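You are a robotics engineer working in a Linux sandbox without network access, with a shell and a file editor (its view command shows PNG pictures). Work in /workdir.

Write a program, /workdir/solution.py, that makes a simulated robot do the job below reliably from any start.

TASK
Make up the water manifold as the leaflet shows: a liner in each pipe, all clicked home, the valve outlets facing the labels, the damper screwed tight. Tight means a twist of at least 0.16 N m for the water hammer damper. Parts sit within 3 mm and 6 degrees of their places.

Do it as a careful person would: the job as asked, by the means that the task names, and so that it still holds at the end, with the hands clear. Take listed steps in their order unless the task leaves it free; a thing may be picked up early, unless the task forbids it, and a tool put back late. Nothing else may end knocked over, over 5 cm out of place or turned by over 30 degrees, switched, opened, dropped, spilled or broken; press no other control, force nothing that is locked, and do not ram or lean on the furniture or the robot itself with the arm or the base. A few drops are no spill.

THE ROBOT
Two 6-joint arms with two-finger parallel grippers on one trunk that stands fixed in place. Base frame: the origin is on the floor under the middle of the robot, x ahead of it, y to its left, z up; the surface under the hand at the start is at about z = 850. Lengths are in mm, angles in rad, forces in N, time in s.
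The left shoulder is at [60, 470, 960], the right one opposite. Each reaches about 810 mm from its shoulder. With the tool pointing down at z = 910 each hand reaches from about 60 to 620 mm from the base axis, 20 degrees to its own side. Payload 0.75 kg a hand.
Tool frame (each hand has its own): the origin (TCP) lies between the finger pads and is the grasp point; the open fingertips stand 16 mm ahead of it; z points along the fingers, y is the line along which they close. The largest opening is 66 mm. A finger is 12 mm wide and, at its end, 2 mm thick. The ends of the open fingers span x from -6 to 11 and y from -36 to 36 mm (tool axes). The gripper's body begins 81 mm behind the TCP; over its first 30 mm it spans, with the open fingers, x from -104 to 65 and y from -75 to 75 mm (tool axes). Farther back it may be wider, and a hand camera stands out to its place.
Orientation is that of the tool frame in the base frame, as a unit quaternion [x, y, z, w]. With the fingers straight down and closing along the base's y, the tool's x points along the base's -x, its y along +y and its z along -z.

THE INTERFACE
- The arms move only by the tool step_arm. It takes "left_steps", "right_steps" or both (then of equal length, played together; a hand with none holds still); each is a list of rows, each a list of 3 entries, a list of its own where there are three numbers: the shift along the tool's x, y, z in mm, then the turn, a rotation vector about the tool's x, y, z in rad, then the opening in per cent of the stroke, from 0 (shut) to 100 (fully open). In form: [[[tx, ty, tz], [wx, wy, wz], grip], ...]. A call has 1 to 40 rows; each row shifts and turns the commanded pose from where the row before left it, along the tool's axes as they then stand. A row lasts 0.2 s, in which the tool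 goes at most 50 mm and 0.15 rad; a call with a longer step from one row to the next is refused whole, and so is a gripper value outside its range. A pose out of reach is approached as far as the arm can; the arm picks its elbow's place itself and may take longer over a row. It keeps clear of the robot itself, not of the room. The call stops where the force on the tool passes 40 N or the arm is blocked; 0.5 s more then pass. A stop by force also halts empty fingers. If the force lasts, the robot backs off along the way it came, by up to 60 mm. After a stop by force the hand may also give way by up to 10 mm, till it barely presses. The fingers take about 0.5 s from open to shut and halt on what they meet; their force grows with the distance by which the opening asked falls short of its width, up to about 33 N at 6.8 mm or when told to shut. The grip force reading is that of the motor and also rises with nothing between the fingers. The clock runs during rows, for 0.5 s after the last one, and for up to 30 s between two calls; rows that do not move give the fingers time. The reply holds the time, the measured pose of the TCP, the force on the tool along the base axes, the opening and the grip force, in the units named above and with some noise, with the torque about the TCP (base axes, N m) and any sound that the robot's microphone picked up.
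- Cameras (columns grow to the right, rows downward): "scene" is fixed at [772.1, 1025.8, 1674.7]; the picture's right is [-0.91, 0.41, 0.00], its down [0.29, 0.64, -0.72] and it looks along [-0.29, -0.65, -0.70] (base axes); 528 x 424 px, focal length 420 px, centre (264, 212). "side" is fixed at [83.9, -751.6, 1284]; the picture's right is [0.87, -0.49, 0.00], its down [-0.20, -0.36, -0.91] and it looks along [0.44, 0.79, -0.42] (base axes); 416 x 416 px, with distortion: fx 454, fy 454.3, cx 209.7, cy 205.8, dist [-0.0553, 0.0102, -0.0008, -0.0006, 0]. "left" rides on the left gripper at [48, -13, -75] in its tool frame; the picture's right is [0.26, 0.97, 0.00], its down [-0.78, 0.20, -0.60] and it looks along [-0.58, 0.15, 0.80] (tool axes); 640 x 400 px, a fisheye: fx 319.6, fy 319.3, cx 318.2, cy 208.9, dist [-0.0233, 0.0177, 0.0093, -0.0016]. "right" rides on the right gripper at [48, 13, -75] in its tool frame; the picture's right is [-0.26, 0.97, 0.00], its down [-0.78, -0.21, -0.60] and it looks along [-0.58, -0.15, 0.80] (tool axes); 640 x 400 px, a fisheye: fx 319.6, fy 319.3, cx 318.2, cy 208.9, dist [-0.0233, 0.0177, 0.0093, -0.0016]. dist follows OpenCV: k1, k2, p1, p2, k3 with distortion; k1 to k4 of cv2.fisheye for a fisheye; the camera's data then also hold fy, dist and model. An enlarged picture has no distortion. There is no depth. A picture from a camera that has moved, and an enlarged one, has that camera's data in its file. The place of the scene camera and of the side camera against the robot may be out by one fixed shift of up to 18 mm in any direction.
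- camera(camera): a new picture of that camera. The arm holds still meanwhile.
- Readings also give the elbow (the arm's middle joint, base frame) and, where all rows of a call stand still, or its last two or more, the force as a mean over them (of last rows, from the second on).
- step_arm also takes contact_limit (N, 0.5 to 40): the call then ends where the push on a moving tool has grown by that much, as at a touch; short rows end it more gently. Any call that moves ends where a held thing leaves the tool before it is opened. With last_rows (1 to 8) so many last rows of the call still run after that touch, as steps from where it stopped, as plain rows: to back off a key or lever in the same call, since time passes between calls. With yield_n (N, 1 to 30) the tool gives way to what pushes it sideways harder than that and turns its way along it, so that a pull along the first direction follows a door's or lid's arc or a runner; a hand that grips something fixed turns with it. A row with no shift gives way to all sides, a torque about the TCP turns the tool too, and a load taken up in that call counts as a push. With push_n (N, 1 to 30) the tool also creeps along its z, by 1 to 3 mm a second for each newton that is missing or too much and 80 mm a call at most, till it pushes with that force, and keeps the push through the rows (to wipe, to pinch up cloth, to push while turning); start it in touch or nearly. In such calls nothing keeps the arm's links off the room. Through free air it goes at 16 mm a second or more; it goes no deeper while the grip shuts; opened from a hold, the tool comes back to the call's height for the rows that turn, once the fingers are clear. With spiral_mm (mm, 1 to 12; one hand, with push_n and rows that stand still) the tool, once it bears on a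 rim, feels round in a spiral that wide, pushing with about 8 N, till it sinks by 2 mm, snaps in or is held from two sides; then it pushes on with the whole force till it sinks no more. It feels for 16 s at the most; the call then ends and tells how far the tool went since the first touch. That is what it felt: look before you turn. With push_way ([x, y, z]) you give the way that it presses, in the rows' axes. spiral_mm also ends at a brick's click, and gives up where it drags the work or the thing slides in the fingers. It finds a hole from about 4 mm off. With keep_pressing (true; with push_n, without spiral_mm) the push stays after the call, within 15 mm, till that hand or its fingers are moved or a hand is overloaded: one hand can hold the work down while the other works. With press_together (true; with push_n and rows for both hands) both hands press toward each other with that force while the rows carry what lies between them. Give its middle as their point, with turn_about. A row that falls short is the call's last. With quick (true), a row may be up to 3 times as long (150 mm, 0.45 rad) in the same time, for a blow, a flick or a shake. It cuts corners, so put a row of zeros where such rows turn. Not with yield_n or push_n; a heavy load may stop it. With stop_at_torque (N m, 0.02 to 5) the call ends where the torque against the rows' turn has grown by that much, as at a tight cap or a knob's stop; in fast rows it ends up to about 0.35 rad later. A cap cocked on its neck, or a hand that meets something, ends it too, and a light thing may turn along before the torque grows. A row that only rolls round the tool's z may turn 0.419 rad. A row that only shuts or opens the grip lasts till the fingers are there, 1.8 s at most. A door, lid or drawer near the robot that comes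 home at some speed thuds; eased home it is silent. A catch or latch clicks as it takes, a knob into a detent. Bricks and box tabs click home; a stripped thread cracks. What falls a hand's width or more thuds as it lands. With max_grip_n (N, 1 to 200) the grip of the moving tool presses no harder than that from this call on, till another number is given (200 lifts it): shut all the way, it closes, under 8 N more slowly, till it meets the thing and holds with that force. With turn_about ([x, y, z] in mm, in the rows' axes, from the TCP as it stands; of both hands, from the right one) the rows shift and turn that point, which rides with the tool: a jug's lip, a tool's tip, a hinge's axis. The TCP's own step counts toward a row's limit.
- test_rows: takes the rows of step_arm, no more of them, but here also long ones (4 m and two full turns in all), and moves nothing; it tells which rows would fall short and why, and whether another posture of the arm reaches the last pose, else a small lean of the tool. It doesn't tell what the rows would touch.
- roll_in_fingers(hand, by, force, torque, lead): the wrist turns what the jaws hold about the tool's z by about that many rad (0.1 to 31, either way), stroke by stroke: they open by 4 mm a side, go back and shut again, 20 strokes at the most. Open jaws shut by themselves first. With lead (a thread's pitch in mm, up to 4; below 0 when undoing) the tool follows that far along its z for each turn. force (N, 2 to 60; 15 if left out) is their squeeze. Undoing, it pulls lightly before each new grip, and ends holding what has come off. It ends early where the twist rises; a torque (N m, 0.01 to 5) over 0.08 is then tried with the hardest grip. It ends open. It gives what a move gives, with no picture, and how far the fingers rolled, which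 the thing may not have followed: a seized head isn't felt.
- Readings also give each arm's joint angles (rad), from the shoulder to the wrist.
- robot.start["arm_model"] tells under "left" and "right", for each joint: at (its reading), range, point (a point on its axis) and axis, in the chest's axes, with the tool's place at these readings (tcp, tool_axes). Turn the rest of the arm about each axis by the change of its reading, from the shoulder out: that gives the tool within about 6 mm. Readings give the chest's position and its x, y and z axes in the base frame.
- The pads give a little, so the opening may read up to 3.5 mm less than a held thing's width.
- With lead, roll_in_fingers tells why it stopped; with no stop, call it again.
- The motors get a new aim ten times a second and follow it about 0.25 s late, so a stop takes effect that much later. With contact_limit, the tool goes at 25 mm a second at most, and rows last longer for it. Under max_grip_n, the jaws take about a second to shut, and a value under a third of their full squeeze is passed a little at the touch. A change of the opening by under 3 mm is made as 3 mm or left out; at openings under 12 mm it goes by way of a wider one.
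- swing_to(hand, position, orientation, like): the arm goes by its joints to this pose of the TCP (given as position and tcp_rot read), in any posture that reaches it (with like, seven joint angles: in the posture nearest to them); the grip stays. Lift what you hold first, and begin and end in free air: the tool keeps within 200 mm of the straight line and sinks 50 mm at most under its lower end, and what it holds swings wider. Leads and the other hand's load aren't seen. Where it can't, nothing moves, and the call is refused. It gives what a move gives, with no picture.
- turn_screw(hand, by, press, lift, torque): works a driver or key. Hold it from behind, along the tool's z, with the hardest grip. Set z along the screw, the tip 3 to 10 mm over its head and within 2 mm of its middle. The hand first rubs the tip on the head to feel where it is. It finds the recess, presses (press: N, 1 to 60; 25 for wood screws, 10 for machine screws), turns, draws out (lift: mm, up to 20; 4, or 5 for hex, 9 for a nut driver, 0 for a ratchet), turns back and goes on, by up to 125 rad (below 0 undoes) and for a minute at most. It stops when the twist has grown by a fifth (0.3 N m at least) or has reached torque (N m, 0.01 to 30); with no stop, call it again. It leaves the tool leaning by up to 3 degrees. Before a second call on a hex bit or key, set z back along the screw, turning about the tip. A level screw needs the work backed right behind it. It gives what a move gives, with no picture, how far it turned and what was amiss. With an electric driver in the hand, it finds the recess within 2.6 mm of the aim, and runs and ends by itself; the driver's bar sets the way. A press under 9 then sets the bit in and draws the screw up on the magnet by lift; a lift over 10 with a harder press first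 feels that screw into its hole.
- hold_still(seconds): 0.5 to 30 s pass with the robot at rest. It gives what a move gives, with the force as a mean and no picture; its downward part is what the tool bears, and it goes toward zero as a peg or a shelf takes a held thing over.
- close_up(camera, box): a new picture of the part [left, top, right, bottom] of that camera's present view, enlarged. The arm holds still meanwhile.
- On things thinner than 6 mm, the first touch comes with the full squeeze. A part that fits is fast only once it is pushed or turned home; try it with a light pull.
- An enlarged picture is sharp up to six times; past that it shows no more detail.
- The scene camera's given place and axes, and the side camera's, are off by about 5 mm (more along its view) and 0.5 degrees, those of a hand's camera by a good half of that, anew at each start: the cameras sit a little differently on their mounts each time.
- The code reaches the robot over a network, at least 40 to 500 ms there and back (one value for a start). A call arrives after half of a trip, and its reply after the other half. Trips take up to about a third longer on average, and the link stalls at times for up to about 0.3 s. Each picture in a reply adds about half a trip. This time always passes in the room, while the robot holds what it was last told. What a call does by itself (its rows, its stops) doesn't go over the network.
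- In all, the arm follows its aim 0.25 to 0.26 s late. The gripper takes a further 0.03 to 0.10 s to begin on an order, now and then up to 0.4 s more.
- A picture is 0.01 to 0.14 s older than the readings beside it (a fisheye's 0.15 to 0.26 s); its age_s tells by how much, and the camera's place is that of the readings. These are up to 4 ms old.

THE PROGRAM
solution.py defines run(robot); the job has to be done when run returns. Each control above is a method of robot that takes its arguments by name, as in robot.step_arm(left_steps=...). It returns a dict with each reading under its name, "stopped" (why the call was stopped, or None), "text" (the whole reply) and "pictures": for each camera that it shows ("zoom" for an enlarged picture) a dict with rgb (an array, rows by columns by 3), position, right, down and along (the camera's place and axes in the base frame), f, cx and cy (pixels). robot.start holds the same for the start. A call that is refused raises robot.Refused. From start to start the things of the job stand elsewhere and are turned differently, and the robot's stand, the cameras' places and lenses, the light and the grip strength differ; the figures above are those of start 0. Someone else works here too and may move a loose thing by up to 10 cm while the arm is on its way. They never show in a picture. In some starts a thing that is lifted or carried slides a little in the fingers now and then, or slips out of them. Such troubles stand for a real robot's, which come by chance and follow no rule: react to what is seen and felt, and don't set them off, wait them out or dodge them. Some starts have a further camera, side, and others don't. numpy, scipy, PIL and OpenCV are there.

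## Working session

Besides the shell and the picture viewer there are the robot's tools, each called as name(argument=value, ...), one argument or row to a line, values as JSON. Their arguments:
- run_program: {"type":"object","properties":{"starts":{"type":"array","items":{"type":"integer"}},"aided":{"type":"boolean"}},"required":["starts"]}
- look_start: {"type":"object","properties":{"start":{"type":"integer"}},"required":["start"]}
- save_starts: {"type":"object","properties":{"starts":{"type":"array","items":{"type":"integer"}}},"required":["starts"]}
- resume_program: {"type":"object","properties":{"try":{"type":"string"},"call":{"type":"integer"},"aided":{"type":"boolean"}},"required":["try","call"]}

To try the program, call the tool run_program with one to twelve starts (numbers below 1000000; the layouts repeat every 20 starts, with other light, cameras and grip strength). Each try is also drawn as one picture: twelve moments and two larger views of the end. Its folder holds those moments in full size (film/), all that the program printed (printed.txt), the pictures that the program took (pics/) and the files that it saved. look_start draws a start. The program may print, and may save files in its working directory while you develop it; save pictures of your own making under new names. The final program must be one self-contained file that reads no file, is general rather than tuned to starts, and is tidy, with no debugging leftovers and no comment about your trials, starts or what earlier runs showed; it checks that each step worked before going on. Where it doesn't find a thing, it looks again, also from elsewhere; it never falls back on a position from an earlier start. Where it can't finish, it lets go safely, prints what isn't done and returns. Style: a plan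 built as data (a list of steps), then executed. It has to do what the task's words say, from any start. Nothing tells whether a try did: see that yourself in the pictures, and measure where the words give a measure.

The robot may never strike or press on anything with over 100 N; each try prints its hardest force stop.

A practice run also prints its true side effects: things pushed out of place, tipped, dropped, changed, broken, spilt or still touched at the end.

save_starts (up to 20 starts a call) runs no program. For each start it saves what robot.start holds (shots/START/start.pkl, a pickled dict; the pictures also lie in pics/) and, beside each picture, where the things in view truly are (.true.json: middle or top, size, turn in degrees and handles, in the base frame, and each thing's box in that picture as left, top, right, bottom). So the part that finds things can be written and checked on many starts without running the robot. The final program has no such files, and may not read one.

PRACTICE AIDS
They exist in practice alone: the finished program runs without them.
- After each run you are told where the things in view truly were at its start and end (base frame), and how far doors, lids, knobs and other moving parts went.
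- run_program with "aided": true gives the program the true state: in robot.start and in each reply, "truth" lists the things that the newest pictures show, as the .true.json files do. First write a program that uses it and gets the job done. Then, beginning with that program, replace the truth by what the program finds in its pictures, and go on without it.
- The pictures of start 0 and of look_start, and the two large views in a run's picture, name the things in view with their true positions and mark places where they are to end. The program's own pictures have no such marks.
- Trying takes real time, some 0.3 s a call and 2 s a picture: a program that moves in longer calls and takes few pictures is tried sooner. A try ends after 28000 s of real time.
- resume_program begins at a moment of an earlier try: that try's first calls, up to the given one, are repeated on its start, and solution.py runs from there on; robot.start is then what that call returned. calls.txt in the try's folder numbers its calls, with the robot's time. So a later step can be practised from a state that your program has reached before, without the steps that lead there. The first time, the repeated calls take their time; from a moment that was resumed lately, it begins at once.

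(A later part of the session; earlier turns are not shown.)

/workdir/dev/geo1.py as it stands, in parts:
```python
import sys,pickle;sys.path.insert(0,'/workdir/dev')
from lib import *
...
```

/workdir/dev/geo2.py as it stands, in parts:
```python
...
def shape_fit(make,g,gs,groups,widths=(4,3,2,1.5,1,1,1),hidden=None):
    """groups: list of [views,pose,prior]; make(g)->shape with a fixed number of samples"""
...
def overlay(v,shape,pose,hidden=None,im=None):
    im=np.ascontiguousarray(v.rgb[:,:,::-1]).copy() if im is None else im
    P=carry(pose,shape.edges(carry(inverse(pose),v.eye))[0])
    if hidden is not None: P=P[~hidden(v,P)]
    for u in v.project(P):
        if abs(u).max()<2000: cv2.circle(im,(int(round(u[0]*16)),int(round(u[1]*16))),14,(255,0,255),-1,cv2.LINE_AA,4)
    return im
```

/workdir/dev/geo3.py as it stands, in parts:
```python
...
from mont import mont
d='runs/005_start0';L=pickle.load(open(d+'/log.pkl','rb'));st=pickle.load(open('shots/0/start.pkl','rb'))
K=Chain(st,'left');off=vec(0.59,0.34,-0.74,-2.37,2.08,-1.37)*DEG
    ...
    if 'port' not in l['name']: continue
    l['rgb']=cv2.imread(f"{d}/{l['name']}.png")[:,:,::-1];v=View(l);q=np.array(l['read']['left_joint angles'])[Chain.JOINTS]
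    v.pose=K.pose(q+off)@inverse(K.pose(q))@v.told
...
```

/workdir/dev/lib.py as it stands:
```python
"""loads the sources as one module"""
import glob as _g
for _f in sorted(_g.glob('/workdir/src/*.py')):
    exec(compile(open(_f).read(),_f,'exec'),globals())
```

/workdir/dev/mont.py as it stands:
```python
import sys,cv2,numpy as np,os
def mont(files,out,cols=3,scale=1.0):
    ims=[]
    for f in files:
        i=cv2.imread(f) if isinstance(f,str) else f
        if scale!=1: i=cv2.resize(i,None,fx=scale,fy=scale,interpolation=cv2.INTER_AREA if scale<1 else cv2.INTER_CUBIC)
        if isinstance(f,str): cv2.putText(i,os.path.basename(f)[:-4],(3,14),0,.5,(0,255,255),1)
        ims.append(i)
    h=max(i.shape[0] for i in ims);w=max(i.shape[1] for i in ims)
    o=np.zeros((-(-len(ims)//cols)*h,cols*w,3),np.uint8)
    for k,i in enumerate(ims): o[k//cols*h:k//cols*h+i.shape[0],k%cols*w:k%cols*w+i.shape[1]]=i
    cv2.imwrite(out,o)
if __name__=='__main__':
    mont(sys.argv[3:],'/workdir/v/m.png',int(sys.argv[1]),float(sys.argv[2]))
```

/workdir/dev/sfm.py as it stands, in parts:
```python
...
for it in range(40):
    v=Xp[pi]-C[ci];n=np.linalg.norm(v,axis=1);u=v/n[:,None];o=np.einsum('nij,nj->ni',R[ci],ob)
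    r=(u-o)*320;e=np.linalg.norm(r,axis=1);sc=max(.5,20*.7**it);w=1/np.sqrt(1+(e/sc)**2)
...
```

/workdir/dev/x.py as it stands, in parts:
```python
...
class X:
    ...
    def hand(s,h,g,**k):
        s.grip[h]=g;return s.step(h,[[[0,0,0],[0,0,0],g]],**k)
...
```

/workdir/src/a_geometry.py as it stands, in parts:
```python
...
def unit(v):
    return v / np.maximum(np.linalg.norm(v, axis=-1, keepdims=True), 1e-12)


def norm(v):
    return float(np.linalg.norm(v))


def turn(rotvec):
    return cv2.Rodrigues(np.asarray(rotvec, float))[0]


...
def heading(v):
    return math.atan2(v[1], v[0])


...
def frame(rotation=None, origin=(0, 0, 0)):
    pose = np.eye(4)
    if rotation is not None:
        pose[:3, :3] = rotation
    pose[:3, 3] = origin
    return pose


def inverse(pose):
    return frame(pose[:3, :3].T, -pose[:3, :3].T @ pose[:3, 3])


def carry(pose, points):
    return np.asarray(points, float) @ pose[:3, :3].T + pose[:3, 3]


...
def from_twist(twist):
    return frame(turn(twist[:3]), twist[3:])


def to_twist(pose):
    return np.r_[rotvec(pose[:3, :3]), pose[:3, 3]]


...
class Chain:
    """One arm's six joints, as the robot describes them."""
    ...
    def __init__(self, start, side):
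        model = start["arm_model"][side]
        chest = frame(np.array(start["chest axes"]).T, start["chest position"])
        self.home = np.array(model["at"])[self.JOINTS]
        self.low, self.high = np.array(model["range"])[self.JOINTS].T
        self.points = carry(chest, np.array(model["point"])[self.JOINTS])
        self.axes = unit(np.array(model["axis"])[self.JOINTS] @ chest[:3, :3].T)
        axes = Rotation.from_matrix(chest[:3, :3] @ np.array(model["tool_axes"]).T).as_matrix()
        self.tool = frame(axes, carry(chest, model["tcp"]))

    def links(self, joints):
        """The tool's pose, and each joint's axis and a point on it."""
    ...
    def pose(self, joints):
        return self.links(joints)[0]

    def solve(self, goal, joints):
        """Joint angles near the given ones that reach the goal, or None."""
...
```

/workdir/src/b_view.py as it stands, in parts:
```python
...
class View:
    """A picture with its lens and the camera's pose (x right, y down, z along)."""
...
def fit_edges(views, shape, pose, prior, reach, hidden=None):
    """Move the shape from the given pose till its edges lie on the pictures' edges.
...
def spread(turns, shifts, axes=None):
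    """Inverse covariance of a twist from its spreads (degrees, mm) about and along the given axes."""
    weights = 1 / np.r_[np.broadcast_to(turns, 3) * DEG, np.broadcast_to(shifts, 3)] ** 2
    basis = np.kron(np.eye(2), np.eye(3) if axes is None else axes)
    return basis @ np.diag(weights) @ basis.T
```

View /workdir/v/m.png

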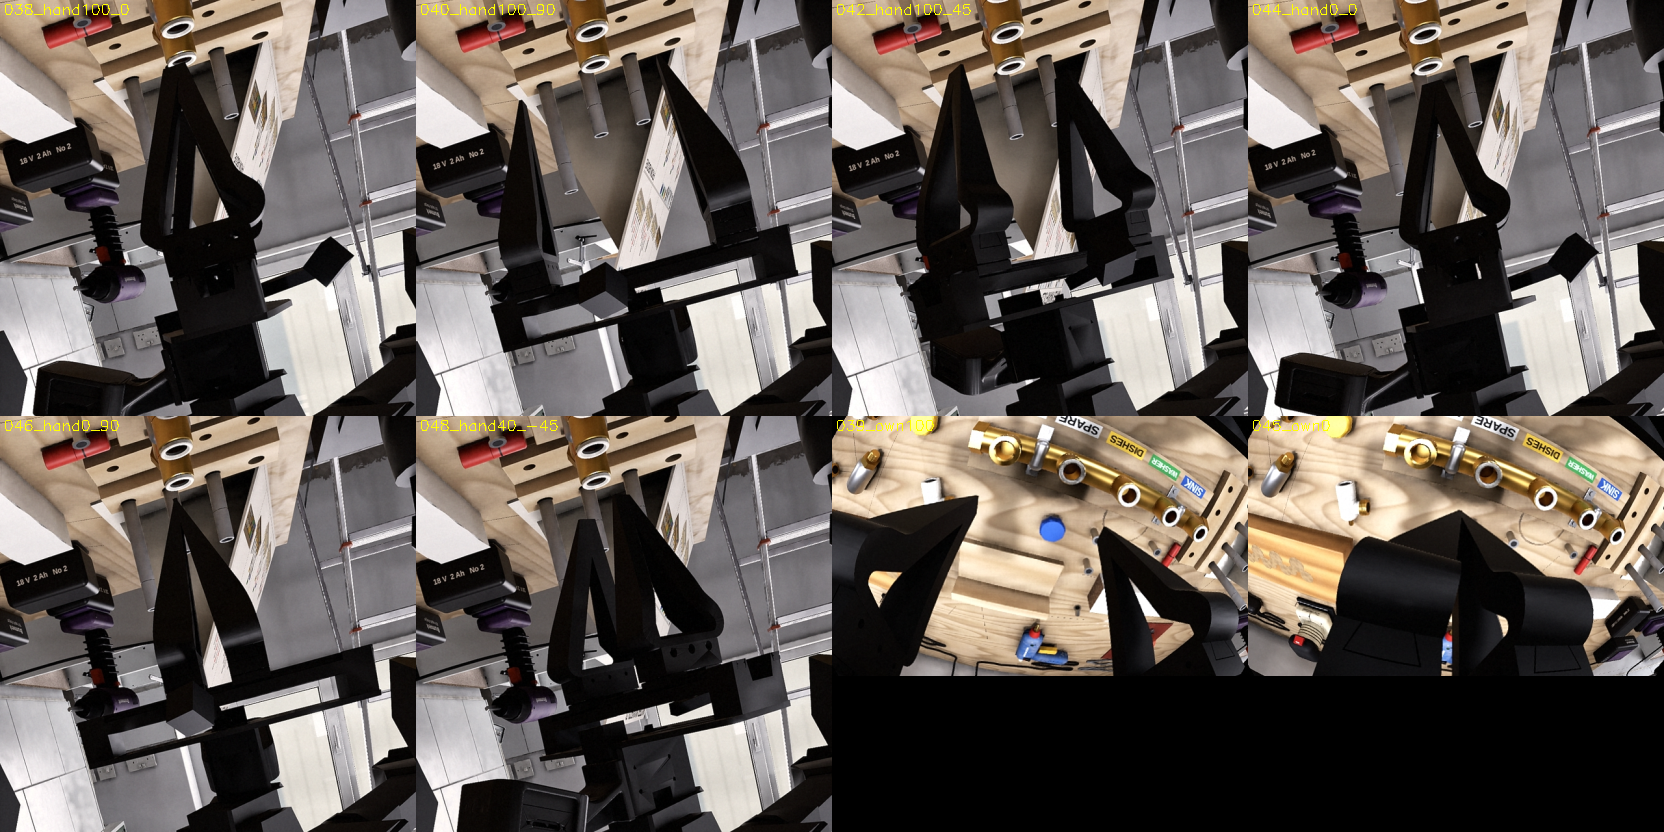

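```bash
cd /workdir; cat > dev/geo4.py <<'EOF'
from geo2 import *
from mont import mont
class Man:
    middle=vec(-20,0,40)
    def __init__(s,g): s.g=g
    def edges(s,eye):
        lx,lw,lh,lz,rz,ri,ro,ro_dz,dz,di,do,rb,rb_dz=s.g
        P=[];T=[];S=[]
        for y in (120,60,0,-60,-120):
            t=np.linspace(-.46,.46,14)
            for sg in(-1,1):
                P.append(np.c_[np.full(14,lx+sg*lh/2),y+t*lw,np.full(14,lz)]);T.append(np.tile(Y,(14,1)))
                P.append(np.c_[lx+t[1::3]*lh*.9,np.full(5,y+sg*lw/2),np.full(5,lz)]);T.append(np.tile(X,(5,1)))
            a=np.arange(24)*math.pi/12;c=np.c_[np.cos(a),np.sin(a),0*a]
            for r,z in (((ri,rz),(ro,rz-ro_dz),(rb,rz-rb_dz)) if y>-100 else ((di,dz),(do,dz))):
                P.append(c*r+[0,y,z]);T.append(np.cross(Z,c))
        P=np.vstack(P);return P,np.vstack(T),np.zeros(len(P))
d='runs/007_start0';L=pickle.load(open(d+'/log.pkl','rb'));st=pickle.load(open('shots/0/start.pkl','rb'))
K=Chain(st,'left');off=vec(0.59,0.34,-0.74,-2.37,2.08,-1.37)*DEG
g=[-44,50,15,19,75,9.2,11.7,.6,74,8.7,13.5,7.8,1.5]
groups=[]
for l in L[:14]:
    l['rgb']=cv2.imread(f"{d}/{l['name']}.png")[:,:,::-1];v=View(l);q=np.array(l['read']['left_joint angles'])[Chain.JOINTS]
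    v.pose=K.pose(q+off)@inverse(K.pose(q))@v.told
    if 'man' in l['name']:
        M=fit_edges([v],Man(g),frame(turn(Z*-3.6*DEG),[324,149.5,849]),spread(2,8),6).pose;print(to_twist(M)*[57,57,57,1,1,1],l['f'])
        groups.append([[v],M,spread(3,10)])
g=shape_fit(Man,g,[3,3,3,3,.01,2,2,2,2,2,2,1,1],groups,(3,2,2,2,1.5,1,1,1,1,1))
ims=[overlay(gr[0][0],Man(g),gr[1]) for gr in groups[2:4]]
mont(ims,'v/m.png',2,1.3)
EOF
python3 dev/geo4.py
```

```text
[  0.58   0.22  -3.7  322.96 150.11 849.59] 1086.1
[  1.09   1.26  -3.57 320.49 149.99 846.58] 1086.9
[  0.26  -0.82  -3.5  325.   150.81 847.48] 1068.2
[  0.47   0.16  -3.34 321.26 150.7  849.58] 1088.5
[  0.47   2.1   -3.91 317.29 149.27 850.73] 1081.9
[  0.06   2.44  -3.57 319.65 148.47 849.7 ] 1059.5
[  0.59   0.94  -3.54 320.93 151.72 847.53] 1073.0
[  1.57   1.33  -3.25 318.42 151.28 846.47] 1098.5
[  0.64   0.17  -4.02 323.18 150.21 848.91] 1070.6
[  0.53   0.08  -3.86 324.73 149.51 848.66] 1086.1
g [-44.03  49.97  15.04  18.38  75.     9.13  11.73   0.73  74.01   9.02  13.46   7.73   1.65] sd [0.33 0.08 0.05 0.35 0.01 0.05 0.04 0.13 0.19 0.05 0.06 0.04 0.12] support [0.82 0.53 0.57 0.48 0.5  0.48 0.83 0.53 0.9  0.84]
```

View /workdir/v/m.png

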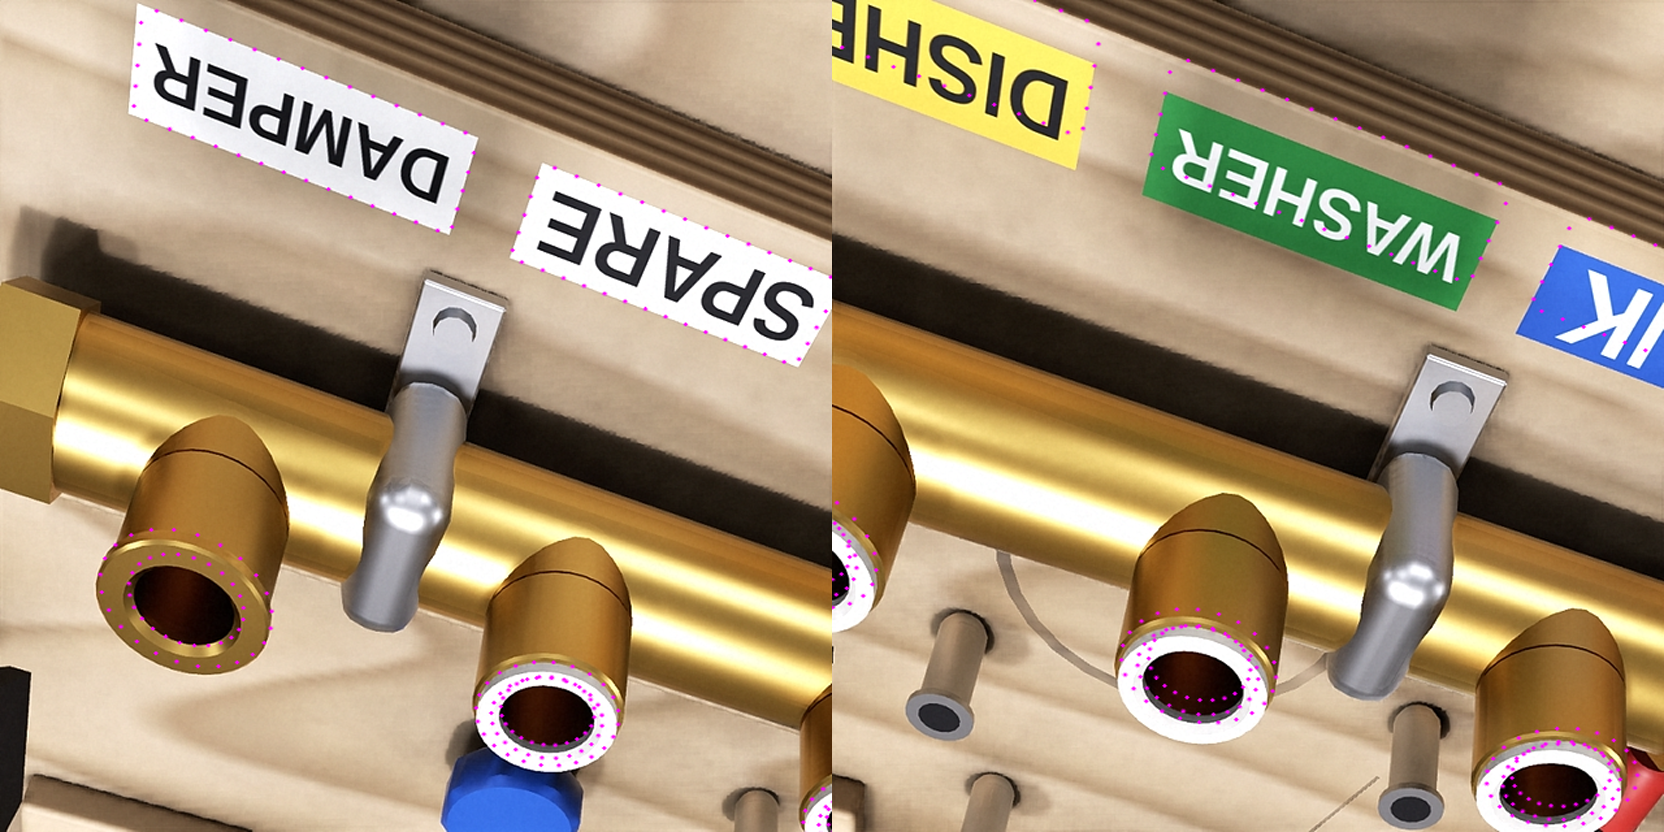

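```bash
cd /workdir; cat > src/b_view.py <<'EOF'


# ---------------------------------------------------------------- pictures

EDGE_HALF = 0.04        # tone step a pixel at which an edge counts by half


class View:
    """A picture with its lens and the camera's pose (x right, y down, z along)."""

    def __init__(self, picture, pose=None):
        self.rgb = picture["rgb"]
        self.focal = vec(picture["f"], picture.get("fy", picture["f"]))
        self.middle = vec(picture["cx"], picture["cy"]) - 0.5
        self.fisheye = picture["dist"] if picture.get("model") == "fisheye" else None
        axes = np.c_[picture["right"], picture["down"], picture["along"]]
        self.told = frame(Rotation.from_matrix(axes).as_matrix(), picture["position"])
        self.pose = self.told if pose is None else pose
        self.size = vec(self.rgb.shape[1], self.rgb.shape[0])
        self.hand = None        # (tool pose, opening) of the hand that carries the camera
        self.blurred = {}

    @property
    def eye(self):
        return self.pose[:3, 3]

    def tones(self, step=1):
        """Log brightness and two log colour ratios, smoothed for reading every step pixels."""
        if step not in self.blurred:
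            logs = np.log(cv2.GaussianBlur(self.rgb.astype(np.float32), (0, 0), 0.7 * step) + 25)
            red, green, blue = np.moveaxis(logs, 2, 0)
            self.blurred[step] = np.dstack([logs.mean(2), 2.5 * (red - green), 2.5 * ((red + green) / 2 - blue)])
        return self.blurred[step]

    def bend(self, theta):
        k, square = self.fisheye, theta ** 2
        return 1 + square * (k[0] + square * (k[1] + square * (k[2] + square * k[3])))

    def project(self, points):
        local = (np.asarray(points, float) - self.eye) @ self.pose[:3, :3]
        if self.fisheye is None:
            scale = 1 / np.maximum(local[..., 2], 1e-3)
        else:
            radius = np.maximum(np.hypot(local[..., 0], local[..., 1]), 1e-9)
            theta = np.minimum(np.arctan2(radius, local[..., 2]), 1.5)
            scale = theta * self.bend(theta) / radius
        return local[..., :2] * scale[..., None] * self.focal + self.middle

    def rays(self, pixels):
        flat = (np.asarray(pixels, float) - self.middle) / self.focal
        if self.fisheye is not None:
            bent = np.maximum(np.linalg.norm(flat, axis=-1), 1e-9)
            theta = bent
            for _ in range(6):
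                theta = bent / self.bend(theta)
            flat = flat * (np.tan(theta) / bent)[..., None]
        return unit(np.concatenate([flat, np.ones_like(flat[..., :1])], -1)) @ self.pose[:3, :3].T

    def on_level(self, pixels, height):
        rays = self.rays(pixels)
        return self.eye + rays * ((height - self.eye[2]) / np.minimum(rays[..., 2], -1e-3))[..., None]

    def shows(self, pixels, margin=2):
        return np.all((pixels >= margin) & (pixels <= self.size - 1 - margin), axis=-1)

    def sees(self, points):
        """Which points are in the picture and not behind the hand's own fingers."""
        seen = self.shows(self.project(points), 3)
        if self.hand is not None:
            back = inverse(self.hand[0])
            seen &= ~behind_fingers(carry(back, self.eye), carry(back, points), self.hand[1])
        return seen

    def scale_at(self, point):
        """Pixels to the millimetre at that point."""
        across = unit(np.cross(point - self.eye, self.pose[:3, 0]))
        return norm(self.project(point + across) - self.project(point))

    def read(self, pixels, step=1):
        grid = np.asarray(pixels, np.float32).reshape(len(pixels), -1, 2)
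        values = cv2.remap(self.tones(step), grid, None, cv2.INTER_LINEAR, borderMode=cv2.BORDER_REPLICATE)
        return values.reshape(np.shape(pixels)[:-1] + (3,))


def edge_strength(slope, cues):
    """How much of an edge each tone slope is; a cue's direction says what is expected, its length how surely."""
    size = np.linalg.norm(slope, axis=-1)
    sure = np.linalg.norm(cues, axis=1)[:, None]
    return np.maximum(size * (1 - sure) + np.einsum("nkc,nc->nk", slope, cues), 0)


def edge_weight(strength):
    return strength ** 2 / (strength ** 2 + EDGE_HALF ** 2) * (1 + np.minimum(strength, 0.2) / 0.2) / 2


class Outline:
    """The edges that a shape at some pose should show in one view."""

    def __init__(self, view, shape, pose):
        points, tangents, outwards, cues = shape.edges(carry(inverse(pose), view.eye))
        keep = view.sees(carry(pose, points))
        self.view, self.points, self.cues = view, points[keep], cues[keep]
        world = carry(pose, self.points)
        self.pixels = view.project(world)
        self.slopes = np.stack([view.project(world + 0.1 * axis) - self.pixels for axis in pose[:3, :3].T], 2) / 0.1
        normals = unit(np.einsum("nij,nj->ni", self.slopes, tangents[keep]))[:, ::-1] * (-1, 1)
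        facing = np.einsum("ni,nij,nj->n", normals, self.slopes, outwards[keep])
        self.normals = normals * np.where(facing < 0, -1, 1)[:, None]

    def jacobian(self, directions):
        """How the edge points move along the given picture directions under a twist of the shape."""
        gradient = np.einsum("ni,nij->nj", np.broadcast_to(directions, self.pixels.shape), self.slopes)
        return np.c_[np.cross(self.points, gradient), gradient]

    def best_shift(self, reach, step):
        """The shift in the picture, up to reach pixels, that lays the outline on most edges."""
        count = math.ceil(reach / step)
        shifts = np.mgrid[-count:count + 1, -count:count + 1].reshape(2, -1).T * float(step)
        shifts = shifts[np.linalg.norm(shifts, axis=1) <= reach + step / 2]
        some = slice(None, None, 1 + len(self.pixels) // 200)
        places, across = self.pixels[some, None] + shifts, self.normals[some, None] * step
        slope = (self.view.read(places + across, step) - self.view.read(places - across, step)) / 2
        score = edge_weight(edge_strength(slope, self.cues[some])).mean(0)
        return shifts[np.argmax(score * (1 - 0.1 * np.linalg.norm(shifts, axis=1) / reach))]

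    def edges_near(self, reach, step):
        """For each sample, the few strongest edges along its normal: offsets and weights."""
        count = math.ceil(reach / step) + 2
        offsets = np.arange(-count, count + 1.0) * step
        line = self.pixels[:, None] + self.normals[:, None] * offsets[:, None]
        along = self.normals[:, None, ::-1] * (1.5, -1.5) * step
        tones = sum(self.view.read(line + k * along, step) for k in (-1, 0, 1)) / 3
        strength = edge_strength((tones[:, 2:] - tones[:, :-2]) / 2, self.cues)
        before, here, after = strength[:, :-2], strength[:, 1:-1], strength[:, 2:]
        place = offsets[2:-2] + step * np.clip((after - before) / (2 * (2 * here - before - after) + 1e-9), -0.5, 0.5)
        weight = ((here > before) & (here >= after)) * edge_weight(here)
        best = np.argsort(-weight, axis=1)[:, :4]
        return np.take_along_axis(place, best, 1), np.take_along_axis(weight, best, 1)


@dataclass
class Fit:
    pose: np.ndarray
    support: float = 0.0    # share of the expected edges that were found
    count: int = 0          # edge samples in view
    information: np.ndarray = field(default_factory=lambda: np.zeros((6, 6)))


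def spread(turns, shifts, axes=None):
    """Inverse covariance of a twist from its spreads (degrees, mm) about and along the given axes."""
    weights = 1 / np.r_[np.broadcast_to(turns, 3) * DEG, np.broadcast_to(shifts, 3)] ** 2
    basis = np.kron(np.eye(2), np.eye(3) if axes is None else axes)
    return basis @ np.diag(weights) @ basis.T


def reading_step(pixels):
    return 2 ** int(np.clip(round(math.log2(max(pixels, 1))), 0, 4))


def fit_edges(views, shape, pose, prior, reach=0.0, slack=1.5, anchor=None):
    """Move the shape from the given pose till its edges lie on the pictures' edges.

    prior is the inverse covariance of a twist about the anchor pose, in the shape's frame. The shape is first
    sought up to reach mm sideways in the first view; after that its edges may be slack mm off.
    """
    anchor = pose if anchor is None else anchor
    scales = [view.scale_at(carry(pose, shape.middle)) for view in views]
    if reach:
        outline = Outline(views[0], shape, pose)
        if len(outline.points) < 10:
            return Fit(pose)
        shift = outline.best_shift(reach * scales[0], reading_step(max(reach / 9, slack / 2) * scales[0]))
        jacobian = np.r_[outline.jacobian(vec(1, 0)), outline.jacobian(vec(0, 1))]
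        goal = np.repeat(shift, len(outline.points))
        weight = 100 / len(goal)
        pose = pose @ from_twist(np.linalg.solve(weight * jacobian.T @ jacobian + prior, weight * jacobian.T @ goal))
    result = Fit(pose)
    for level in list(np.geomspace(slack, 0.25, math.ceil(math.log2(slack / 0.25)) + 1)) + [0.2]:
        terms = []
        for view, scale in zip(views, scales):
            outline, width = Outline(view, shape, pose), max(level * scale, 0.9)
            if len(outline.points) >= 6:
                place, weight = outline.edges_near(2.5 * width + 1, reading_step(width / 1.5))
                terms.append((outline.jacobian(outline.normals) / width, place / width, weight))
        if not terms:
            return Fit(pose)
        jacobian, place, weight = (np.concatenate(part) for part in zip(*terms))
        gone, step = to_twist(inverse(anchor) @ pose), np.zeros(6)
        for _ in range(5):
            pull = weight * np.exp(-0.5 * (place - (jacobian @ step)[:, None]) ** 2)
            total = pull.sum(1)
            trust = total / (total + 0.15) * np.minimum(total, 1) / 2
            goal = (pull * place).sum(1) / (total + 1e-9)
            information = jacobian.T @ (jacobian * trust[:, None])
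            step = np.linalg.solve(information + prior, jacobian.T @ (trust * goal) - prior @ gone)
        pose = pose @ from_twist(step)
        found = (np.minimum(2.5 * weight, 1) * np.exp(-0.5 * ((place - (jacobian @ step)[:, None]) / 1.4) ** 2)).max(1)
        result = Fit(pose, float(found.mean()), len(found), information)
    return result
EOF
cat > src/c_shapes.py <<'EOF'


# ---------------------------------------------------------------- shapes

# Tone of each material (see View.tones) against that of the bench's wood, and how far it can be relied on.
MATERIALS = {
    "wood": (vec(0, 0, 0), 1.0),
    "white": (vec(0.25, -0.25, -0.5), 1.0),
    "grey": (vec(-0.45, -0.3, -0.6), 0.9),
    "steel": (vec(-0.1, -0.3, -0.6), 0.6),
    "mirror": (vec(-0.3, 0, 0), 0.2),
    "brass": (vec(-0.3, 0.4, 1.6), 0.8),
    "dark": (vec(-1.2, -0.3, -0.5), 0.9),
    "bore": (vec(-0.8, 0.7, 1.2), 0.8),
    "red": (vec(-0.5, 2.6, 0.6), 1.0),
    "blue": (vec(-0.4, -1.8, -2.6), 1.0),
    "green": (vec(-0.4, -2.4, -0.6), 1.0),
    "yellow": (vec(-0.1, 0, 1.5), 1.0),
}


def cue(inner, outer):
    """What an edge from one material to another should look like; outer None is any background."""
    if outer is None:
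        return 0.4 * cue(inner, "wood")
    (first, a), (second, b) = MATERIALS[inner], MATERIALS[outer]
    return unit(second - first) * min(a, b)


class Turned:
    """A solid of revolution. Its profile runs (height, radius, material from there on) from foot to top."""

    def __init__(self, profile, place=np.eye(4), rough=()):
        self.place = place
        self.height, self.radius = np.array([p[:2] for p in profile], float).T
        self.materials = [p[2] for p in profile[:-1]]
        self.rough = set(rough)     # faces that are not truly round and give no outline
        self.normals = unit(np.c_[np.diff(self.height), -np.diff(self.radius)])     # (radial, axial)

    def blocks(self, points, eye):
        """Whether the solid lies between each point and the eye (both in the part's frame)."""
        back = inverse(self.place)
        p, d = carry(back, points)[:, None], unit(carry(back, eye) - carry(back, points))[:, None]
        z0, z1, r0, r1 = self.height[:-1], self.height[1:], self.radius[:-1], self.radius[1:]
        flat = np.abs(z1 - z0) < 1e-6
        slope = (r1 - r0) / np.where(flat, 1, z1 - z0)
        here, rate = r0 + slope * (p[..., 2] - z0), slope * d[..., 2]
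        a = (d[..., :2] ** 2).sum(-1) - rate ** 2
        b = (p[..., :2] * d[..., :2]).sum(-1) - here * rate
        root = b ** 2 - a * ((p[..., :2] ** 2).sum(-1) - here ** 2)
        hit = np.zeros(root.shape, bool)
        for sign in (-1, 1):
            t = (-b + sign * np.sqrt(np.maximum(root, 0))) / np.where(np.abs(a) < 1e-9, 1e-9, a)
            z = p[..., 2] + t * d[..., 2]
            hit |= ~flat & (root > 0) & (t > 0) & ((z - z0) * (z - z1) < 0)
        t = (z0 - p[..., 2]) / np.where(np.abs(d[..., 2]) < 1e-9, 1e-9, d[..., 2])
        reach = np.linalg.norm(p[..., :2] + t[..., None] * d[..., :2], axis=-1)
        return (hit | flat & (t > 0) & ((reach - r0) * (reach - r1) < 0)).any(1)

    def edges(self, eye, behind, pitch):
        """Outline and material borders as seen from the eye, hidden or not, with a lift off the surface."""
        eye = carry(inverse(self.place), eye)
        rows = []
        for i, (radial, axial) in enumerate(self.normals):
            z0, z1, r0, r1 = *self.height[i:i + 2], *self.radius[i:i + 2]
            cosine = (radial * r0 + axial * (z0 - eye[2])) / (radial * math.hypot(*eye[:2]) + 1e-9)
            if i in self.rough or radial < 0.1 or abs(cosine) >= 1:
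                continue
            count = int(math.hypot(z1 - z0, r1 - r0) / pitch)
            share = (np.arange(count)[:, None] + 0.5) / max(count, 1)
            for sign in (-1, 1):
                a = heading(eye) + sign * math.acos(cosine)
                out = vec(math.cos(a), math.sin(a), 0)
                line, normal = out * (r1 - r0) + Z * (z1 - z0), out * radial + Z * axial
                rows.append(np.c_[out * r0 + Z * z0 + share * line,
                                  np.tile(np.r_[line, normal, cue(self.materials[i], behind), normal], (count, 1))])
        for i in range(1, len(self.normals)):
            if i in self.rough or i - 1 in self.rough:
                continue
            a = np.arange(0.05, 2 * math.pi, pitch / self.radius[i])
            out = np.c_[np.cos(a), np.sin(a), 0 * a]
            ring = out * self.radius[i] + Z * self.height[i]
            lower, upper = (out * n[0] + Z * n[1] for n in self.normals[i - 1:i + 1])
            sight = unit(eye - ring)
            front, then = (lower * sight).sum(1) > 0.03, (upper * sight).sum(1) > 0.03
            before, after = self.materials[i - 1:i + 1]
            onward = np.cross(upper + lower, np.cross(Z, out))
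            hollow = min(self.normals[i - 1][0], self.normals[i][0]) < -0.1
            convex = self.normals[i - 1][0] * self.normals[i][1] - self.normals[i - 1][1] * self.normals[i][0] > 0
            cases = [(front & then & (before != after), onward, cue(before, after)),
                     (front & ~then & convex, upper + lower, cue(before, after if hollow else behind)),
                     (~front & then & convex, upper + lower, cue(after, before if hollow else behind))]
            for keep, outward, look in cases:
                rows.append(np.c_[ring, np.cross(Z, out), outward, np.tile(look, (len(a), 1)), unit(upper + lower)][keep])
        rows = np.vstack(rows)
        axes = self.place[:3, :3].T
        return carry(self.place, rows[:, :3]), rows[:, 3:6] @ axes, rows[:, 6:9] @ axes, rows[:, 9:12], rows[:, 12:] @ axes

    def skin(self, pitch):
        """Points spread over the surface, with their normals and materials."""
        points, normals, names = [], [], []
        for i, (radial, axial) in enumerate(self.normals):
            z0, z1, r0, r1 = *self.height[i:i + 2], *self.radius[i:i + 2]
            count = round(math.hypot(z1 - z0, r1 - r0) / pitch)
            for share in (np.arange(count) + 0.5) / max(count, 1):
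                r = r0 + share * (r1 - r0)
                a = np.arange(0, 2 * math.pi, pitch / r)
                out = np.c_[np.cos(a), np.sin(a), 0 * a]
                points.append(out * r + Z * (z0 + share * (z1 - z0)))
                normals.append(out * radial + Z * axial)
                names += [self.materials[i]] * len(a)
        return carry(self.place, np.vstack(points)), np.vstack(normals) @ self.place[:3, :3].T, np.array(names)


class Shape:
    """Solids of revolution in one frame: the origin is the middle of the foot, z points to the top."""

    def __init__(self, *solids, behind="wood", pitch=1.3):
        self.solids, self.behind, self.pitch = solids, behind, pitch
        self.length, self.radius = solids[0].height.max(), solids[0].radius.max()
        self.middle = Z * self.length / 2
        self.skin = [np.concatenate(part) for part in zip(*(s.skin(1.6) for s in solids))]

    def aloft(self):
        """The same shape against an unknown background."""
        return Shape(*self.solids, behind=None, pitch=self.pitch)

    def hides(self, points, eye):
        return np.any([solid.blocks(points, eye) for solid in self.solids], axis=0)

    def edges(self, eye):
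        parts = zip(*(solid.edges(eye, self.behind, self.pitch) for solid in self.solids))
        points, tangents, outwards, cues, lifts = (np.concatenate(part) for part in parts)
        seen = ~self.hides(points + 0.08 * lifts, eye)
        return points[seen], tangents[seen], outwards[seen], cues[seen]


def behind_fingers(eye, points, opening):
    return np.zeros(len(points), bool)


PORT_PITCH = 60.0
PORT_TOP = 75.0
LABEL_AT = vec(-44.0, 0, 18.3)
LABEL_HALF = vec(7.5, 25.0, 0)
PORTS = {"sink": 2, "washer": 1, "dishes": 0, "spare": -1, "damper": -2}
LABEL_COLOURS = {"sink": "blue", "washer": "green", "dishes": "yellow", "spare": "white", "damper": "white"}


class Manifold:
    """The labels and port mouths. The origin is on the bench under the middle port, the labels lie toward -x."""

    middle = vec(-20, 0, 45)

    def __init__(self, g=(-44, 18.3, 9.1, 11.7, 0.7, 7.7, 1.6, 74, 9.0, 13.5)):
        lx, lz, ri, ro, rod, rb, rbd, dz, di, do = g
        self.labels = []
        for name, index in PORTS.items():
            for across, along, count in ((X, Y, 24), (-X, Y, 24), (Y, X, 8), (-Y, X, 8)):
                share = np.linspace(-0.9, 0.9, count)[:, None]
                points = vec(lx, index * PORT_PITCH, lz) + (across + along * share) * LABEL_HALF
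                self.labels.append(np.c_[points, np.tile(np.r_[along, across, cue(LABEL_COLOURS[name], "wood")], (count, 1))])
        self.labels = np.vstack(self.labels)
        collet = [(60, 12.5, "brass"), (72.5, 12.5, "brass"), (72.5, ro, "white"), (75 - rod, ro, "white"),
                  (75, ro - rod, "white"), (75, ri, "white"), (75 - rbd, rb, "bore"), (60, rb, None)]
        self.collet = Shape(Turned(collet, rough=[0, 1]), behind=None, pitch=1.8)

    def edges(self, eye):
        parts = [np.split(self.labels, 4, axis=1)]
        for index in (2, 1, 0, -1):
            points, *rest = self.collet.edges(eye - Y * index * PORT_PITCH)
            parts.append([points + Y * index * PORT_PITCH, *rest])
        return [np.concatenate(part) for part in zip(*parts)]
EOF
cat > dev/geo2.py <<'EOF'
"""joint fit of shape numbers and per-view poses"""
import sys,pickle;sys.path.insert(0,'/workdir/dev')
from lib import *
from mont import mont
from scipy.spatial import cKDTree
np.set_printoptions(linewidth=200,suppress=True,precision=2)
def shape_fit(make,g,gs,groups,levels=(.7,.5,.4,.3,.2,.2,.2)):
    g=np.array(g,float);g0=g.copy();n=len(g)
    for lv in levels:
        H=np.diag(1/np.array(gs,float)**2);b=-H@(g-g0);sup=[];sh=make(g);shs=[make(g+np.eye(n)[i]*.02) for i in range(n)]
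        for gr in groups:
            views,pose,prior=gr[:3]
            if len(gr)==3: gr.append(pose.copy())
            f=fit_edges(views,sh,pose,prior,0,max(lv,.26),gr[3]);gr[1]=pose=f.pose;sup.append(f.support)
            Js=[];rs=[];ws=[]
            for v in views:
                o=Outline(v,sh,pose)
                if len(o.points)<6: continue
                w=max(lv*v.scale_at(pose[:3,3]),.9);J=o.jacobian(o.normals);eye=carry(inverse(pose),v.eye);cols=[]
                for s2 in shs:
                    P2=s2.edges(eye)[0];dd,k=cKDTree(P2).query(o.points);dP=(P2[k]-o.points)*(dd<.3)[:,None]
                    cols.append(np.clip((J[:,3:]*dP).sum(1)/.02,-3*np.linalg.norm(J[:,3:],axis=1),3*np.linalg.norm(J[:,3:],axis=1)))
                pl,wt=o.edges_near(2.5*w+1,reading_step(w/1.5));pull=wt*np.exp(-.5*(pl/w)**2);t=pull.sum(1)
                Js.append(np.c_[J,np.array(cols).T]/w);rs.append((pull*pl).sum(1)/(t+1e-9)/w);ws.append(t/(t+.15)*np.minimum(t,1)/2)
            if not Js: continue
            J=np.vstack(Js);r=np.concatenate(rs);ww=np.concatenate(ws);A=J.T@(J*ww[:,None]);c=J.T@(ww*r);A[:6,:6]+=prior;c[:6]-=prior@to_twist(inverse(gr[3])@pose)
            Ai=np.linalg.inv(A[:6,:6]);H=H+A[6:,6:]-A[6:,:6]@Ai@A[:6,6:];b=b+c[6:]-A[6:,:6]@Ai@c[:6]
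        g=g+np.linalg.solve(H,b)
    print('g',g,'\nsd',np.sqrt(np.diag(np.linalg.inv(H))),'\nsupport',np.array(sup))
    return g
def overlay(v,shape,pose,im=None,col=(255,0,255)):
    im=np.ascontiguousarray(v.rgb[:,:,::-1]).copy() if im is None else im
    for u in Outline(v,shape,pose).pixels:
        cv2.circle(im,(int(round(u[0]*16)),int(round(u[1]*16))),20,col,-1,cv2.LINE_AA,4)
    return im
def load(d,pat=''):
    out=[]
    for l in pickle.load(open(d+'/log.pkl','rb')):
        if pat in l['name']:
            l['rgb']=cv2.imread(f"{d}/{l['name']}.png")[:,:,::-1];v=View(l);v.l=l;v.side=l['hand'];v.q=np.array(l['read'][l['hand']+'_joint angles'])[Chain.JOINTS];out.append(v)
    return out
def tw(M): return to_twist(M)*[57.3,57.3,57.3,1,1,1]
EOF
cat > dev/geo4.py <<'EOF'
from geo2 import *
st=pickle.load(open('shots/0/start.pkl','rb'))
K=Chain(st,'left');off=vec(0.59,0.34,-0.74,-2.37,2.08,-1.37)*DEG
groups=[]
for v in load('runs/007_start0','man')+load('runs/005_start0','port')[1::2]+load('runs/007_start0','_port'):
    v.pose=K.pose(v.q+off)@inverse(K.pose(v.q))@v.told
    f=fit_edges([v],Manifold(),frame(turn(Z*-3.6*DEG),[324,149.5,849]),spread(1.5,8),8);M=f.pose;print(tw(M),round(f.support,2))
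    groups.append([[v],M,spread(1.5,10)])
g=shape_fit(Manifold,(-44, 18.3, 9.1, 11.7, 0.7, 7.7, 1.6, 74, 9.0, 13.5),[2]*10,groups)
mont([overlay(gr[0][0],Manifold(g),gr[1]) for gr in (groups[3],groups[-1])],'v/m.png',2,1.)
EOF
time python3 dev/geo4.py
```

```text
[  0.67  -0.04  -3.7  323.09 150.16 850.01] 0.92
[  0.5    0.08  -3.64 325.31 149.48 848.53] 0.94
[  0.43   0.01  -3.46 323.47 150.91 849.83] 0.97
[  0.34   0.41  -3.41 326.12 150.35 849.83] 0.96
[  0.59  -0.    -3.42 324.69 148.02 850.46] 0.97
[  0.41   0.15  -3.4  327.49 147.42 850.34] 0.93
[  0.08   0.09  -3.65 321.09 150.94 849.38] 0.97
[  0.12   0.15  -3.49 323.06 150.57 849.98] 0.95
[  0.79   0.12  -4.07 323.3  150.18 850.25] 0.9
[  0.61   0.11  -3.91 324.62 149.5  848.88] 0.91
[  0.55   0.08  -3.7  322.98 149.87 849.58] 0.93
[  0.63  -0.04  -3.61 323.72 149.66 849.52] 0.92
[  0.62  -0.01  -3.58 324.9  149.53 849.18] 0.93
[  0.48   0.01  -3.59 325.96 149.2  848.99] 0.95
[  0.28   0.06  -3.68 326.89 148.8  848.92] 0.98
[  0.04  -0.11  -3.6  324.45 148.24 851.11] 0.99
[  0.23  -0.38  -3.6  327.98 149.06 849.28] 0.97
g [-43.87  18.44   8.5   11.58   0.19   7.65   0.92  74.     9.    13.5 ] 
sd [0.18 0.27 0.23 0.02 0.23 0.01 0.22 2.   2.   2.  ] 
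support [0.94 0.95 0.99 0.98 0.98 0.97 0.98 0.96 0.88 0.87 0.94 0.94 0.95 0.96 0.98 0.99 0.99]
real	0m11.390s
user	0m11.170s
sys	0m0.285s
```

View /workdir/v/m.png

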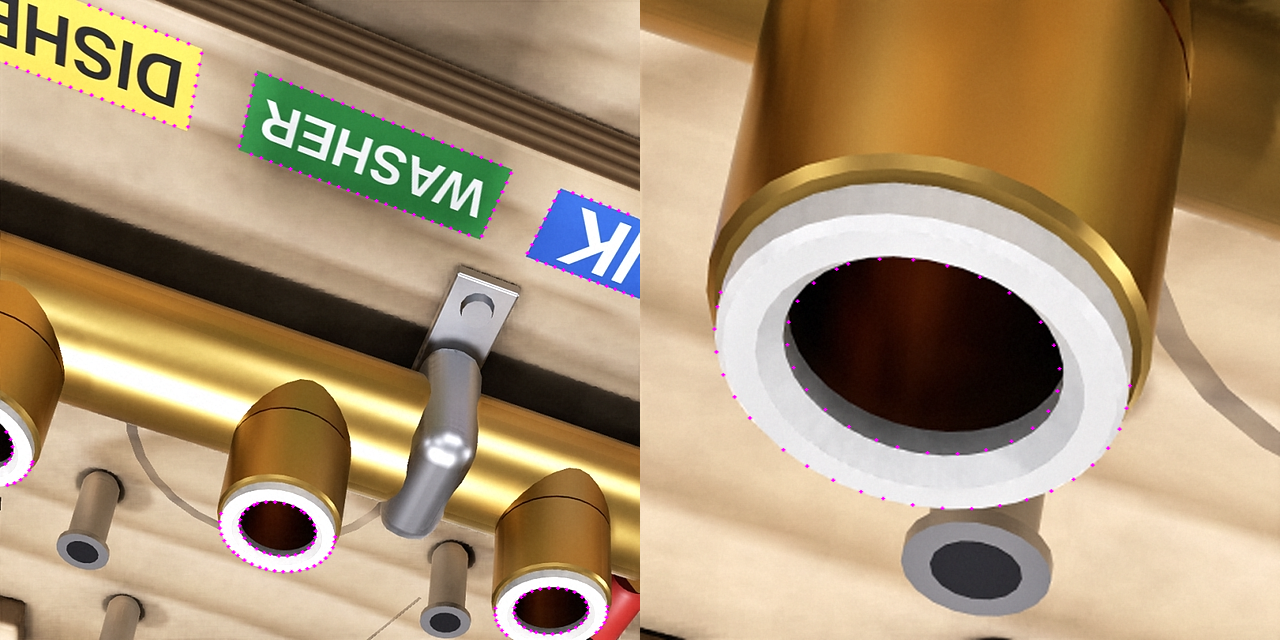

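```bash
cd /workdir; python3 - <<'EOF'
s=open('src/c_shapes.py').read()
a=s.index('    def __init__(self, g=(-44');b=s.index('    def edges(self, eye):\n        parts = [np.split')
s=s[:a]+'''    def __init__(self):
        rows = []
        for name, index in PORTS.items():
            for across, along, count in ((X, Y, 24), (-X, Y, 24), (Y, X, 8), (-Y, X, 8)):
                share = np.linspace(-0.9, 0.9, count)[:, None]
                points = LABEL_AT + Y * index * PORT_PITCH + (across + along * share) * LABEL_HALF
                rows.append(np.c_[points, np.tile(np.r_[along, across, cue(LABEL_COLOURS[name], "wood")], (count, 1))])
        self.labels = np.vstack(rows)
        collet = [(60, 12.5, "brass"), (72, 12.5, "brass"), (72, 11.55, "white"), (75, 11.55, "white"),
                  (75, 9.2, "white"), (73.8, 7.65, "white"), (72, 7.65, "bore"), (60, 7.65, None)]
        self.collet = Shape(Turned(collet, rough=[0]), behind=None, pitch=1.8)

'''+s[b:]
s=s.replace("LABEL_AT = vec(-44.0, 0, 18.3)","LABEL_AT = vec(-44.0, 0, 18.2)")
open('src/c_shapes.py','w').write(s)
EOF
cat > dev/cal1.py <<'EOF'
from geo2 import *
def calibrate(views,K,M0,extra=False,floor=(.08,.2)):
    meas=[]
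    for v in views:
        cov=np.linalg.inv(v.fit.information+spread(10,50))*2
        cam=inverse(v.fit.pose)@v.pose
        # floor noise about the camera
        Rr,p=cam[:3,:3],cam[:3,3];S=np.array([[0,-p[2],p[1]],[p[2],0,-p[0]],[-p[1],p[0],0]]);Ad=np.block([[Rr,np.zeros((3,3))],[S@Rr,Rr]])
        cov=cov+Ad@np.linalg.inv(spread(*floor))@Ad.T
        T,ax,pt=K[v.side].links(v.q)
        meas.append((v,cam,np.linalg.cholesky(np.linalg.inv(cov)).T,inverse(T)@v.told))
    def un(x): return frame(turn(Z*x[3]*DEG),x[:3]),{'left':x[4:22],'right':x[22:40]}
    def pred(x,v,loc):
        y=un(x)[1][v.side];dq=y[:6].copy()
        if extra: dq=dq+y[12:18]*v.extra
        return K[v.side].pose(v.q+dq*DEG)@loc@from_twist(y[6:12]*[DEG,DEG,DEG,1,1,1])
    def res(x):
        M=un(x)[0];r=[W@to_twist(cam@inverse(pred(x,v,loc))@M) for v,cam,W,loc in meas]
        pr=np.r_[[1/2]*6,[1/.3]*3,[1/2.5]*3,[1/.5]*6]
        return np.r_[np.concatenate(r),x[4:]*np.tile(pr,2),(x[2]-850)/3]
    s=least_squares(res,np.r_[M0[:3,3],heading(M0[:3,0])/DEG,np.zeros(36)],loss='soft_l1',f_scale=2)
    M=un(s.x)[0];print('M',s.x[:4],'cost',s.cost/len(views));print(s.x[4:22]);print(s.x[22:])
    E=np.array([tw(cam@inverse(pred(s.x,v,loc))@M@frame(None,[0,0,0])) for v,cam,W,loc in meas])
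    print('rms',np.sqrt(np.median(E**2,0))*1.48)
    return s.x,E
if __name__=='__main__':
  for n,M0,ds in((0,frame(turn(Z*-5*DEG),[328,144,850]),[('runs/006_start0',''),('runs/007_start0','man'),('runs/005_start0','port')]),(9,frame(None,[344,130,850]),[('runs/006_start9','')])):
    st=pickle.load(open(f'shots/{n}/start.pkl','rb'));K={h:Chain(st,h) for h in('left','right')}
    off={0:dict(left=vec(0.59,0.34,-0.74,-2.37,2.08,-1.37),right=vec(1.59,0.22,-0.07,-3.39,0.23,2.37)),9:dict(left=vec(1.27,0.73,-0.42,-3.01,0.05,-0.53),right=vec(-0.72,-0.14,0.38,1.15,0.23,0.86))}[n]
    V=[];MAN=Manifold()
    for d,pat in ds:
        for v in load(d,pat):
            v.pose=K[v.side].pose(v.q+off[v.side]*DEG)@inverse(K[v.side].pose(v.q))@v.told
            v.fit=fit_edges([v],MAN,M0,spread(1.5,8),12,2)
            T,ax,pt=K[v.side].links(v.q);F=vec(*v.l['read'][v.side+'_contact_force']);tq=vec(*v.l['read'][v.side+'_torque'])
            v.extra=np.cross(ax,T[:3,3]-pt)@F/1000+ax@tq
            if v.fit.support>.6 and v.fit.count>200: V.append(v)
    print(len(V),[sum(v.side==h for v in V) for h in K]);print('joint torque sd',np.std([v.extra for v in V],0))
    x,E=calibrate(V,K,M0);np.save(f'dev/cal{n}.npy',x)
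    calibrate(V,K,M0,True)
    if n==0: print(E[-20:])
EOF
time python3 dev/cal1.py
```

```text
52 [43, 9]
joint torque sd [0.41 0.67 2.37 0.16 1.73 0.03]
M [323.03 147.39 851.43  -4.53] cost 2.993346646169784
[ 0.66  0.19 -0.55 -2.51  1.95 -2.07  0.21 -0.42 -0.21  0.34  0.55 -2.58 -0.    0.    0.    0.    0.    0.  ]
[ 1.54  0.45 -0.33 -3.21  0.23  3.85  0.01 -0.37 -0.14 -1.29  1.19 -1.86  0.    0.    0.    0.    0.    0.  ]
rms [0.21 0.39 0.11 0.49 0.49 0.6 ]
M [322.78 147.19 851.27  -4.58] cost 2.9018237437040617
[ 0.7   0.19 -0.53 -2.52  1.93 -2.08  0.22 -0.42 -0.23  0.34  0.57 -2.58 -0.01  0.01 -0.01 -0.08  0.02  0.12]
[ 1.55  0.39 -0.24 -3.24  0.32  3.95 -0.02 -0.29 -0.1  -0.96  1.05 -1.79  0.01 -0.02  0.02 -0.39 -0.03  0.03]
rms [0.2  0.39 0.11 0.51 0.41 0.63]
[[-0.08  0.23  0.17 -1.55  1.2  -2.97]
 [ 0.88 -0.37  0.05 -0.25  8.78 -4.37]
 [-0.37  0.58 -0.09 -0.56 -0.28  0.41]
 [ 0.33  1.23  0.07  0.16  2.06 -2.8 ]
 [-0.15  0.37 -0.07  0.92 -0.41  0.33]
 [-0.06 -0.06 -0.05 -0.08  0.16  0.07]
 [-0.14 -0.33 -0.05 -0.12 -0.55  0.18]
 [-0.26 -0.09 -0.1  -0.5  -0.44 -0.24]
 [-0.04  0.18  0.07 -0.32 -0.26  0.4 ]
 [-0.05  0.09 -0.06  0.12 -0.19 -0.08]
 [-0.25  0.2   0.12 -0.73  0.19 -1.06]
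 [ 0.19  0.09 -0.06 -0.45  0.19 -0.97]
 [-0.1   0.39 -0.14 -1.01  0.99 -0.21]
 [-0.2   0.11 -0.06  0.5  -0.97  0.77]
 [-0.15 -0.02 -0.08 -0.07 -0.35  0.08]
 [-0.22  0.2  -0.1   0.34 -0.8   0.89]
 [-0.15 -0.03 -0.1  -0.3  -0.35 -0.19]
 [-0.    0.11  0.01  0.66 -0.73 -0.53]
 [-0.04 -0.06 -0.08 -0.43 -0.17 -0.4 ]
 [ 0.04 -0.13 -0.07 -0.2   0.   -0.12]]
38 [26, 12]
joint torque sd [0.52 0.77 2.18 0.17 1.66 0.02]
M [341.9  130.7  848.27  -0.18] cost 3.040351940256953
[ 1.02  0.83 -0.12 -2.56  0.06 -1.   -0.04 -0.1  -0.05  0.92  1.42  1.08  0.   -0.    0.    0.    0.    0.  ]
[-0.47  0.13  0.11  1.12  0.34  0.12  0.34  0.08  0.02  2.76  2.94  3.45  0.    0.    0.    0.    0.    0.  ]
rms [0.27 0.82 0.11 0.43 0.5  0.94]
M [341.93 130.75 848.2   -0.17] cost 3.0087139619318943
[ 1.02  0.83 -0.11 -2.57  0.05 -1.   -0.04 -0.1  -0.05  0.96  1.41  1.1  -0.02  0.01 -0.01  0.09  0.01  0.04]
[-0.48  0.14  0.09  1.15  0.37  0.11  0.32  0.08  0.02  2.84  2.94  3.47  0.02  0.01  0.    0.06 -0.02  0.08]
rms [0.28 0.81 0.1  0.44 0.49 0.9 ]
real	0m26.606s
user	0m30.687s
sys	0m0.599s
```

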